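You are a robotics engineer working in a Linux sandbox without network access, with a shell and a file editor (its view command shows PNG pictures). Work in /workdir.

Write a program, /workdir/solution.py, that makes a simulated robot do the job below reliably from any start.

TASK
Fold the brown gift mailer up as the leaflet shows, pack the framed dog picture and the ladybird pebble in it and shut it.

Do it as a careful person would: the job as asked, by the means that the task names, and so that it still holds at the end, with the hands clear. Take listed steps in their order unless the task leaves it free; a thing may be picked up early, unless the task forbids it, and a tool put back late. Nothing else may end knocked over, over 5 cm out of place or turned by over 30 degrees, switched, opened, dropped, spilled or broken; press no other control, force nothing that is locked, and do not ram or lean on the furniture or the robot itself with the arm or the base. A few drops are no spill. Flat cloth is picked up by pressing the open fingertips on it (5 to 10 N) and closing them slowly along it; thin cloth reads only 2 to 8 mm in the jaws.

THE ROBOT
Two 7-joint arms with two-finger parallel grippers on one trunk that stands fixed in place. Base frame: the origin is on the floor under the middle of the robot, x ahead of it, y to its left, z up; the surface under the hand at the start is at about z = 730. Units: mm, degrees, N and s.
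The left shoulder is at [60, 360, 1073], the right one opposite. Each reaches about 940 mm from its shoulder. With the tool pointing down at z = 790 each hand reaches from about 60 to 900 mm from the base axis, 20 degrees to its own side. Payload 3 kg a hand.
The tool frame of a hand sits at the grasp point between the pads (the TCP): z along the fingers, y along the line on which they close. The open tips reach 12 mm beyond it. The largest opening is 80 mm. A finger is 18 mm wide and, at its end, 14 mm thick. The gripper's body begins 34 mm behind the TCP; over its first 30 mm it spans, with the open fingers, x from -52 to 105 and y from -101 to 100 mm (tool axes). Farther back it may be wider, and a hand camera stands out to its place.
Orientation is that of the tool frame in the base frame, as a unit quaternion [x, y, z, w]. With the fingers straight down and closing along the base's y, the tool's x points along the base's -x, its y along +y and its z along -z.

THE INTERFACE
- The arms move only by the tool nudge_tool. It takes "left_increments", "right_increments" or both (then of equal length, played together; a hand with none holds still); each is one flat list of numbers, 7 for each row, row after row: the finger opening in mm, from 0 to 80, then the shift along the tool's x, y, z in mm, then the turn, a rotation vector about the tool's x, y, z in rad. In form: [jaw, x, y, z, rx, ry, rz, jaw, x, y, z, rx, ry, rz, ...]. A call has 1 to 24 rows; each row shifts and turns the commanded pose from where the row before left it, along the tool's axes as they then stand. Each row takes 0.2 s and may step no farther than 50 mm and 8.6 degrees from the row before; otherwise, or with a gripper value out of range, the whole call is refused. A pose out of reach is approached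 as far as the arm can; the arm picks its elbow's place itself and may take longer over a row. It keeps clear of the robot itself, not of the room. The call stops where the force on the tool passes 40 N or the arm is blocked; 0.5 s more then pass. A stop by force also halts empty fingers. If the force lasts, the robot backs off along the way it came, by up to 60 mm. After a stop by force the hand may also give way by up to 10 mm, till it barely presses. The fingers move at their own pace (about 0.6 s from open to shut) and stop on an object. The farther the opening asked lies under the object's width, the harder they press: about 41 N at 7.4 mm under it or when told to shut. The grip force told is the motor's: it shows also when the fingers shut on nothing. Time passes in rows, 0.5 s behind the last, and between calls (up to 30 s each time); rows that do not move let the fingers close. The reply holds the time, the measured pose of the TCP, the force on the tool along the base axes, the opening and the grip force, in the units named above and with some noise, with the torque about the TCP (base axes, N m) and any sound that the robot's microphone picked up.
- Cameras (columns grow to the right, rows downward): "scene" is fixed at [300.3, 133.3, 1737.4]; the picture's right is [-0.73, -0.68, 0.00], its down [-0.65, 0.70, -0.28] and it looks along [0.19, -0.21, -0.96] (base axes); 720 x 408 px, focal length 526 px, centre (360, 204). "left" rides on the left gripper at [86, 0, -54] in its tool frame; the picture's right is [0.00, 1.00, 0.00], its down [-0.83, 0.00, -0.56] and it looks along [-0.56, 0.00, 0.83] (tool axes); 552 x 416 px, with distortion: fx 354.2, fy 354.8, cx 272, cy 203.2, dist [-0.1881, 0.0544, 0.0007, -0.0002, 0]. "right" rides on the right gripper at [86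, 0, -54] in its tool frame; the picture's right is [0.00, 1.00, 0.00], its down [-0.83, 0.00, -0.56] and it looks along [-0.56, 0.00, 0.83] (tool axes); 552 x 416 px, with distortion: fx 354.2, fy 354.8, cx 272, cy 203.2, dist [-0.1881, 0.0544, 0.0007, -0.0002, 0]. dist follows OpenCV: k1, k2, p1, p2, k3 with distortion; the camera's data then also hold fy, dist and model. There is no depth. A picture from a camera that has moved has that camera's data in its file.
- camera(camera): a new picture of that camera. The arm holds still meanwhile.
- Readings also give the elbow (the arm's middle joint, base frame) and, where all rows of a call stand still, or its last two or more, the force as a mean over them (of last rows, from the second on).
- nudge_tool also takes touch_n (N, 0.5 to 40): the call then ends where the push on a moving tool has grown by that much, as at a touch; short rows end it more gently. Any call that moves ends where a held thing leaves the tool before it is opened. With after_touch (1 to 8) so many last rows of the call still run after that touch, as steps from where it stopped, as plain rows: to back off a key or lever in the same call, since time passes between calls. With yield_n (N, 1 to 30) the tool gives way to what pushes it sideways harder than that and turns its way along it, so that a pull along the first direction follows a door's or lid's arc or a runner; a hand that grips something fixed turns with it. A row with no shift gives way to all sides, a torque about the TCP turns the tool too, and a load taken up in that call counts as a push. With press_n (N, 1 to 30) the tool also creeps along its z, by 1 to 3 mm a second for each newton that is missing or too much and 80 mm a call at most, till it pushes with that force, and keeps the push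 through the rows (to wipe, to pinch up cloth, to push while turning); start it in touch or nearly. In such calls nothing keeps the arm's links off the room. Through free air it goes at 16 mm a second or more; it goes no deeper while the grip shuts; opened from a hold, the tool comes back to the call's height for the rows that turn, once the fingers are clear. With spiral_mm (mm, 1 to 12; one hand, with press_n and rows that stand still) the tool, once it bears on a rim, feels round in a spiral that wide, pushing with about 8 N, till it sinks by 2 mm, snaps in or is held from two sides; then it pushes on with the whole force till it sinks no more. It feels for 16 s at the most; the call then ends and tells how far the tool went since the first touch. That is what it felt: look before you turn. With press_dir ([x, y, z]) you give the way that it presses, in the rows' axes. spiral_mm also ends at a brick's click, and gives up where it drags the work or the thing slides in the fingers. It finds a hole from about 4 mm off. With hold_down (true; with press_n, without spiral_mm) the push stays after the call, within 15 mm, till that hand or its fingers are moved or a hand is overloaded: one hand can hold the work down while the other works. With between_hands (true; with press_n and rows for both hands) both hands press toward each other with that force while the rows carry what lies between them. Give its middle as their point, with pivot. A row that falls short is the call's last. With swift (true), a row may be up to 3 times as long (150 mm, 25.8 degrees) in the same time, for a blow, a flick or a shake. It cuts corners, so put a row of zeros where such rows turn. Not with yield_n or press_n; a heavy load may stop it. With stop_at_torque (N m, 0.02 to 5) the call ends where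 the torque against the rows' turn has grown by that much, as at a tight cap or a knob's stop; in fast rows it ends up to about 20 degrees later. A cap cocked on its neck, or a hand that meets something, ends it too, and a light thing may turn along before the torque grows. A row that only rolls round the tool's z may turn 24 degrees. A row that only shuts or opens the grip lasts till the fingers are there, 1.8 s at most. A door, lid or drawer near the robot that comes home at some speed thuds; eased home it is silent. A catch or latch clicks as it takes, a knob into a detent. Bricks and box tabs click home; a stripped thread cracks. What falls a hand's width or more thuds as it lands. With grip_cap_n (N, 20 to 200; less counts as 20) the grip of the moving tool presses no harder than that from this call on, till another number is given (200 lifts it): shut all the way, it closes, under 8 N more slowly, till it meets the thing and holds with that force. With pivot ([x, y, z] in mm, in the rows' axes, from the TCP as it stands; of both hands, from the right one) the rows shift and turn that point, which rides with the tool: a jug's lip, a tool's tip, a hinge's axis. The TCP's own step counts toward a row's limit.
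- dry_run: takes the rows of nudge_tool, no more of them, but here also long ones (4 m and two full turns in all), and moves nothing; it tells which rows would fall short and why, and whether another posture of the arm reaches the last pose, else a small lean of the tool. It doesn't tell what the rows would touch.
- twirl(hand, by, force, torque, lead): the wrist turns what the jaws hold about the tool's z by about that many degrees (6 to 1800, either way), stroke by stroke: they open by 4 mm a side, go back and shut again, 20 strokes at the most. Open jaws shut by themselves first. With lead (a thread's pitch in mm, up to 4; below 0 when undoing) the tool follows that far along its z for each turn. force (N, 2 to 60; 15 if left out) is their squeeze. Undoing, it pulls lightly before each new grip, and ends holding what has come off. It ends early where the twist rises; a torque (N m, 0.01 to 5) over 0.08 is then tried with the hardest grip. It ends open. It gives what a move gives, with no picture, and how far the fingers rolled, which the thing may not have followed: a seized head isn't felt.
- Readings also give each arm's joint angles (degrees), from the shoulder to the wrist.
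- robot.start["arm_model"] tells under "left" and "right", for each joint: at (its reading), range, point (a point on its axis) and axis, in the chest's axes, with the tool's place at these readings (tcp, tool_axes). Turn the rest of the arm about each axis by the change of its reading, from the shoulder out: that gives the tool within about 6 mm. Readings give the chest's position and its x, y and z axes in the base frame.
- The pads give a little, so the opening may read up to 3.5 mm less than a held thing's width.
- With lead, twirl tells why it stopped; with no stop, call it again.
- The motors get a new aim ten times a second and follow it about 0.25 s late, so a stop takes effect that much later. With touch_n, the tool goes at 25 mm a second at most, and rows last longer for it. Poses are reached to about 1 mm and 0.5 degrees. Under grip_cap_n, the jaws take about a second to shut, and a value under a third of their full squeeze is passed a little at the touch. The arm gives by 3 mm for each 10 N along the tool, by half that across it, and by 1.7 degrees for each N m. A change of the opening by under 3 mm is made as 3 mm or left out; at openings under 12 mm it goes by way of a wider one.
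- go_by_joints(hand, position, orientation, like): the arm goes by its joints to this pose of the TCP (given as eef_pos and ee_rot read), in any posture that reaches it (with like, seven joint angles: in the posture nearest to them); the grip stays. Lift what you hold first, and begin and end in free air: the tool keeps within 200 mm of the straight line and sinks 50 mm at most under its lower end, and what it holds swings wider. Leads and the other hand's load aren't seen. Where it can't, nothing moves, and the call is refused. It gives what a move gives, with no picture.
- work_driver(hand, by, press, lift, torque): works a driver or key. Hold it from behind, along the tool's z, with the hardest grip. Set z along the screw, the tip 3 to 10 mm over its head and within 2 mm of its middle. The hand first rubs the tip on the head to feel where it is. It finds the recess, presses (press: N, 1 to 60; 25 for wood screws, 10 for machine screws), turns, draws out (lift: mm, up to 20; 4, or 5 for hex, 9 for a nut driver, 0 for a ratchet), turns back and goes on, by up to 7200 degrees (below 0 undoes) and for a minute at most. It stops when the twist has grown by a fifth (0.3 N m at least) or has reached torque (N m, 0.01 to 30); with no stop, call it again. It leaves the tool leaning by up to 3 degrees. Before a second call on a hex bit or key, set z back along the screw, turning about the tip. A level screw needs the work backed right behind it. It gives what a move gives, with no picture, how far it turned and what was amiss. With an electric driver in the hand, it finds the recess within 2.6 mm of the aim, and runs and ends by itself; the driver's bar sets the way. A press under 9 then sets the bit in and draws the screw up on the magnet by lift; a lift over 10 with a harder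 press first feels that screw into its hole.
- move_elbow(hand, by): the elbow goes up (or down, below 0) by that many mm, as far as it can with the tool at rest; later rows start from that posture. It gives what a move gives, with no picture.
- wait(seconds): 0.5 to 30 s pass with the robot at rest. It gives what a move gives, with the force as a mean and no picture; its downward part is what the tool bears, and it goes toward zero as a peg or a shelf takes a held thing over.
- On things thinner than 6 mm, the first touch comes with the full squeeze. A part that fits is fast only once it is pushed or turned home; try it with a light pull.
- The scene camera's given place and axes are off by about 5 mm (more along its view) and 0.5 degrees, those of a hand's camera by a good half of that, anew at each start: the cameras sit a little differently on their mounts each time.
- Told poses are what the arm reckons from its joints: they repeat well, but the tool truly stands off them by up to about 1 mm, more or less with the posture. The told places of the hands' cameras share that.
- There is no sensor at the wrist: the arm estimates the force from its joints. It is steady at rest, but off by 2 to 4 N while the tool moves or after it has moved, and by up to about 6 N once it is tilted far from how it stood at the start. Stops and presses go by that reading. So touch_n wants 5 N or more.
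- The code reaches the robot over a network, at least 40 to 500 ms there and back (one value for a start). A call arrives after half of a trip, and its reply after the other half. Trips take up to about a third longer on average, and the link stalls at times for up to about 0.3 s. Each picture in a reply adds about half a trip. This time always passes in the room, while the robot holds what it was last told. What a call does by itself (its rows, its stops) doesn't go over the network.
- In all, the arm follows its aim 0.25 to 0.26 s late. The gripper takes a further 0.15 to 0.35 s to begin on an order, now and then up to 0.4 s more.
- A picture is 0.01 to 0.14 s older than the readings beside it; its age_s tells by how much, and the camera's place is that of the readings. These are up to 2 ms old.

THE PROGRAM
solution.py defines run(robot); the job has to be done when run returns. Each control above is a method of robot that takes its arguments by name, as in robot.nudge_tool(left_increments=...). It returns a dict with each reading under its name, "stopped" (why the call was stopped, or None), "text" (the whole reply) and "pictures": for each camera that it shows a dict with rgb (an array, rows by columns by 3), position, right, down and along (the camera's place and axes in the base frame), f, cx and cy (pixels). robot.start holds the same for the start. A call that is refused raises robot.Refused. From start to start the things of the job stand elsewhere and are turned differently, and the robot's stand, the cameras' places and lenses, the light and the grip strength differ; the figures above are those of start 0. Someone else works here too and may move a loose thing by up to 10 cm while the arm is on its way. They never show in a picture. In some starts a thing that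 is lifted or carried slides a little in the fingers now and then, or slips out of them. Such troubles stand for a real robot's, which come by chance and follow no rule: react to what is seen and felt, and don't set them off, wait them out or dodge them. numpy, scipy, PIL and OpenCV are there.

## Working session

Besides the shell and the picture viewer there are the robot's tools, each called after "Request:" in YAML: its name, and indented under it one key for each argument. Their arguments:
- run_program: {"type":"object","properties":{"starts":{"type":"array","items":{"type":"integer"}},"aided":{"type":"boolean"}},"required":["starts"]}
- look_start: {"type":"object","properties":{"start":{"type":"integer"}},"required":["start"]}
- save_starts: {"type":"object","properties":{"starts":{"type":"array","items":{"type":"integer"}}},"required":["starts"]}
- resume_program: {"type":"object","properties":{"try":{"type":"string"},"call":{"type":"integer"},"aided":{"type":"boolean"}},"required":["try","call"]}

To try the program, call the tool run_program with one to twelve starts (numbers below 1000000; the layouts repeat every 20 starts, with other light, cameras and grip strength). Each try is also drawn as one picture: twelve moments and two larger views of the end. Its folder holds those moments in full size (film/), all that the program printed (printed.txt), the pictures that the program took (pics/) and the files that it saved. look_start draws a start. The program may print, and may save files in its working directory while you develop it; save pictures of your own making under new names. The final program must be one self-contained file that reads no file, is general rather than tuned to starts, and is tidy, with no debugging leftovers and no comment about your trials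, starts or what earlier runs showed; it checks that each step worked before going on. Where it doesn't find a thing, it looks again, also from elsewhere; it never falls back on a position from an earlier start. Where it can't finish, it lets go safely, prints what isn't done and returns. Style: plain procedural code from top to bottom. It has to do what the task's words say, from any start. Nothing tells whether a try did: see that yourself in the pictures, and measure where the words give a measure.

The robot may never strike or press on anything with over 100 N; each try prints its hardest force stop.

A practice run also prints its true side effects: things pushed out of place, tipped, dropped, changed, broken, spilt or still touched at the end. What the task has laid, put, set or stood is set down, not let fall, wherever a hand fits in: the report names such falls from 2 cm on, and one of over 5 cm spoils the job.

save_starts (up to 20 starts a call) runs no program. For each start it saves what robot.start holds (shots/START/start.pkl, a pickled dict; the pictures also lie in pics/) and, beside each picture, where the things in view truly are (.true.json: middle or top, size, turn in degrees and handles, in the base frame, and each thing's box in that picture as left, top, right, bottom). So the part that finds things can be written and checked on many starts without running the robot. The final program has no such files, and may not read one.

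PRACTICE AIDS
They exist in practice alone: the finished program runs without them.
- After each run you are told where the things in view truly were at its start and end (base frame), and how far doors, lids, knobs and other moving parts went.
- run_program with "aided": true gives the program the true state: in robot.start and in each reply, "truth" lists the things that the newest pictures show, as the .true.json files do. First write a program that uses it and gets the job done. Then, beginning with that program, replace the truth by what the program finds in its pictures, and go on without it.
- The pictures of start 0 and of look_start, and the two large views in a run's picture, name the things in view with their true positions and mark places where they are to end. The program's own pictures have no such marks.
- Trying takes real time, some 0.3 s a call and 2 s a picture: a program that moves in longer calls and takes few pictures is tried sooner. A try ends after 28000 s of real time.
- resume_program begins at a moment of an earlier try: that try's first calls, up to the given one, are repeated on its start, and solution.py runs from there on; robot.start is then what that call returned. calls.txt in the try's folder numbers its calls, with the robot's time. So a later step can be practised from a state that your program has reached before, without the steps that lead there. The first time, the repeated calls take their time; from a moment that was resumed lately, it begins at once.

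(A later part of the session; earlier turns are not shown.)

```bash
cd /workdir/runs; cat 016_start13/printed.txt | cut -c1-200 | head; for r in 042 044; do echo == $r; sed -n '/^def test/,$p' ${r}_start13/solution.py; cut -c1-210 ${r}_start13/printed.txt; done
```

```text
  hold r tip [34.8 23.7  7.6] lag [ 0.2 -0.5 -7.1] F [ 0.6 -6.3 18.6] open 70.0 0.1
  top l tip [ -50.1 -139.1    4.3] lag [ 0.1  0.8 -1.8] F [-0.4 -1.2  6. ] open 59.8 0.0
  edge l tip [ -50.6 -153.1    2. ] lag [0.6 1.6 0.2] F [-0.1 -4.5  0.4] open 59.3 0.0
  floor 0.7 edge -1.4
  over l tip [-49.3 -62.3  30. ] lag [-0.6  0.  -2. ] F [3.9 0.7 4.1] open 60.0 0.0
   T ([457.0, -41.0, 731.0], -95.0, 0) front=127
   T ([456.0, -41.0, 732.0], -95.0, 0) front=75
  pinch l tip [-40.2 -51.3  23.6] lag [ 0.3 -0.2  0.4] F [1.7 1.2 1.1] open 2.8 30.2
   T ([456.0, -40.0, 732.0], -95.0, 0) front=90
  moved l tip [-40.4 -51.9  24.7] lag [0.5 0.4 0.3] F [1.8 1.4 2. ] open 2.8 30.1
== 042
def test(robot):
    set_box(408,0,-90)
    go({-1:[shifted(-1,(0,0,4),4),shifted(-1,(0,0,4),4,44),shifted(-1,(0,0,4),4,44),shifted(-1,(0,0,65),20,44),tip((-210,-20,190),-W,-V,44)],
        1:[tip((220,-20,190),-W,-V,44)]})
    jq(); print('  t',S['reply']['time'])
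    hold_front(1,80)
    fold_ears(-1)
    raise_side(-1,80,60)
    right_back(-1)
    close_side(-1)
    drop_front(1,88); jq()
    hold_front(-1,88)
    raise_side(1,88,40)
    close_side(1)
    jq(); print('  t',S['reply']['time'])
  q [-19 -25  48 160  29  41   3] [ 24 -19  -1 163   0  36  23]
  t 174.4
  q [-19 -25  48 160  29  41   3] [-95  41 110 144 -45  61  46]
  t 184.3
  q [-19 -25  48 160  29  41   3] [ -48   54   65  150 -121   21   28]
  hold r tip [ 49.  -58.9  38.5] lag [ 0.   0.9 -3.5] F [-0.7  0.  11.5] open 2.8 30.0
  t 190.0
  q [ 25  -9  16 168   7  21  35] [ -45   63   59  146 -131   25   30]
  front T ([409.0, 0.0, 732.0], -90.0, 0) back=68 front=79 Lfrontear=162 Rbackear=91 Rfrontear=92
  back1 T ([408.0, 0.0, 732.0], -90.0, 0) back=84 front=80 Lbackear=97 Lfrontear=96 lid=4 Rbackear=91 Rfrontear=92
  set T ([408.0, 0.0, 732.0], -90.0, 0) back=81 front=80 Lbackear=54 Lfrontear=93 Rbackear=91 Rfrontear=92
  back2 T ([408.0, 0.0, 731.0], -90.0, 0) back=69 front=80 Lbackear=162 Lfrontear=93 Rbackear=91 Rfrontear=92
  q [ 57  26 -22 148 -10  -3  49] [ -45   63   59  146 -131   24   30]
   T ([408.0, 0.0, 731.0], -90.0, 0) back=68 front=80 Lfrontear=93 Rbackear=91 Rfrontear=92
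  lifted T ([402.0, 0.0, 768.0], -90.0, 28) back=68 front=52 Lbackear=94 Lfrontear=93 Rbackear=91 Rfrontear=92
  down T ([409.0, 0.0, 732.0], -90.0, 0) back=68 front=79 Lbackear=94 Lfrontear=93 Linner=4 Louter=8 Lwalltop=4 Rbackear=91 Rfrontear=92
   r tip [ 48.5 -57.8  38.5] lag [ 0.4 -0.2 -3.5] F [-0.6 -1.5  8.9] open 2.8 29.8
  set T ([408.0, 0.0, 732.0], -90.0, 0) back=81 front=88 Lfrontear=93 lid=5 Rbackear=91 Rfrontear=92
  in T ([408.0, 0.0, 731.0], -90.0, 0) back=82 front=88 Lfrontear=93 Linner=68 Louter=89 Lwalltop=84 lid=5 Rbackear=91 Rfrontear=92
  flat T ([409.0, 0.0, 732.0], -90.0, 0) back=81 front=88 Lfrontear=90 Linner=111 Louter=90 Lwalltop=69 lid=4 Rbackear=91 Rfrontear=92
   l tip [-80.2  -3.1  27.8] lag [0.2 0.1 0.2] F [-0.3 -2.8  5.9] open 9.2 11.2
  9.4 T ([409.0, 0.0, 731.0], -90.0, 0) back=82 front=88 Lfrontear=90 Linner=106 Louter=90 Lwalltop=74 lid=4 Rbackear=91 Rfrontear=92
   l tip [-80.   -2.8  17.7] lag [-0.  -0.1 -7.7] F [-3.6 -4.7 22.3] open 9.1 30.7
  9.2 T ([409.0, 0.0, 731.0], -90.0, 0) back=83 front=88 Lfrontear=90 Linner=97 Louter=90 Lwalltop=83 lid=4 Rbackear=91 Rfrontear=92
   l tip [-79.7  -2.7  16.6] lag [-0.4 -0.2 -6.6] F [-2.9 -3.1 19.2] open 9.8 4.5
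   T ([408.0, 0.0, 732.0], -90.0, 1) back=88 front=88 Lfrontear=89 Linner=94 lid=2 Rbackear=91 Rfrontear=92
  q [ 76 -13 -54 159 -21  30  42] [ 10 -14   2 147   1  47  12]
  q [-93  33 108 142 -40  61  46] [ 10 -14   2 147   0  47  12]
TROUBLE stopped in row 2 (left hand): the arm was blocked (forearm on something outside); the commanded pose is now the measured one ['test:489', 'hold_front:320']
[]
   r tip [270.5  72.  247.7] lag [0. 0. 0.] F [-2.  -0.7  0. ] open 0.0 20.5
[10.0, -13.6, 2.1, 146.8, 0.5, 47.0, 11.8]
   l tip [-261.9   62.3  227.7] lag [0. 0. 0.] F [0.4 0.5 0.2] open 43.6 0.1
[-91.9, 33.8, 107.8, 143.6, -41.2, 60.8, 43.5]
   T ([408.0, 0.0, 731.0], -90.0, 0) Lfrontear=89 Linner=95 Louter=90 Lwalltop=85 lid=3 Rbackear=91
== 044
def test(robot):
    set_box(408,0,-90)
    go({1:[shifted(1,(0,0,2),3,0),shifted(1,(0,32,2),6,0),shifted(1,(0,32,0),3,0)]+[shifted(1,(0,32,0),3,44)]*4+[shifted(1,(0,27,50),20,44)]})
    set_box(440,0,-90)
    go({1:[over_front(1),tip((230,0,150),-W,-V,44)]})
    ready(1,tip((230,0,150),-W,-V,44),'side')
    truth()
    hold_front(-1)
    raise_side(1,40)
    close_side(1)
    drop_front(-1)
    jq(); truth()
   T ([438.0, 0.0, 731.0], -90.0, 0) Lbackear=89 Lfrontear=89 Linner=94 Louter=90 Lwalltop=85 Rbackear=91 Rfrontear=92
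  hold l tip [-53.5 -52.6  40.1] lag [-0.5  0.1 -3.6] F [-0.5 -0.9 19.7] open 2.8 30.3
  q [  -5   31   50  147   59   -8 -113] [ 12  -5   7 156   1  29  18]
  lifted T ([439.0, -1.0, 771.0], -90.0, 0) back=88 front=89 Lbackear=89 Lfrontear=89 Linner=95 Louter=90 Lwalltop=85 Rbackear=91 Rfrontear=92
  down T ([440.0, -1.0, 732.0], -90.0, 0) back=88 front=89 Lbackear=89 Lfrontear=89 Linner=95 Louter=90 Lwalltop=85 Rbackear=91 Rfrontear=92 Rinner=4 Router=8 Rwalltop=4
   l tip [-53.  -52.4  40.1] lag [-1.  -0.2 -3.6] F [-1.8 -1.8 12. ] open 2.8 30.2
  set T ([439.0, -1.0, 732.0], -90.0, 0) back=88 front=89 Lbackear=89 Lfrontear=89 Linner=95 Louter=90 Lwalltop=85 lid=2 Rbackear=91 Rfrontear=92
  in T ([440.0, 0.0, 732.0], -90.0, 0) back=88 front=89 Lfrontear=89 Linner=95 Louter=90 Lwalltop=85 lid=2 Rfrontear=90 Rinner=52 Router=90 Rwalltop=98
  flat T ([441.0, 1.0, 732.0], -90.0, 1) back=88 front=89 Lfrontear=89 Linner=95 Louter=90 Lwalltop=85 Rfrontear=90 Rinner=102 Router=90 Rwalltop=78
   r tip [79.8 -0.3 26.9] lag [ 0.2 -0.7  1.1] F [ 2.1 -2.4 -1.8] open 9.5 2.7
  9.4 T ([440.0, 1.0, 731.0], -90.0, 0) back=89 front=89 Lfrontear=89 Linner=95 Louter=90 Lwalltop=84 Rfrontear=89 Rinner=89 Router=90 Rwalltop=92
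   r tip [79.6 -0.5 15.7] lag [ 0.4 -0.4 -5.7] F [ 0.3 -1.4  9.9] open 9.6 2.8
   T ([439.0, 0.0, 732.0], -90.0, 1) back=89 front=89 Lfrontear=89 Linner=95 Louter=90 Lwalltop=84 lid=2 Rfrontear=89 Rinner=88 Rwalltop=91
  q [ 17  -5   2 156   1  29  18] [ 13  -4  12 155   2  29  24]
   T ([439.0, 0.0, 731.0], -90.0, 0) Lfrontear=89 Linner=95 Louter=90 Lwalltop=84 lid=2 Rfrontear=89 Rinner=88 Router=90 Rwalltop=91
```

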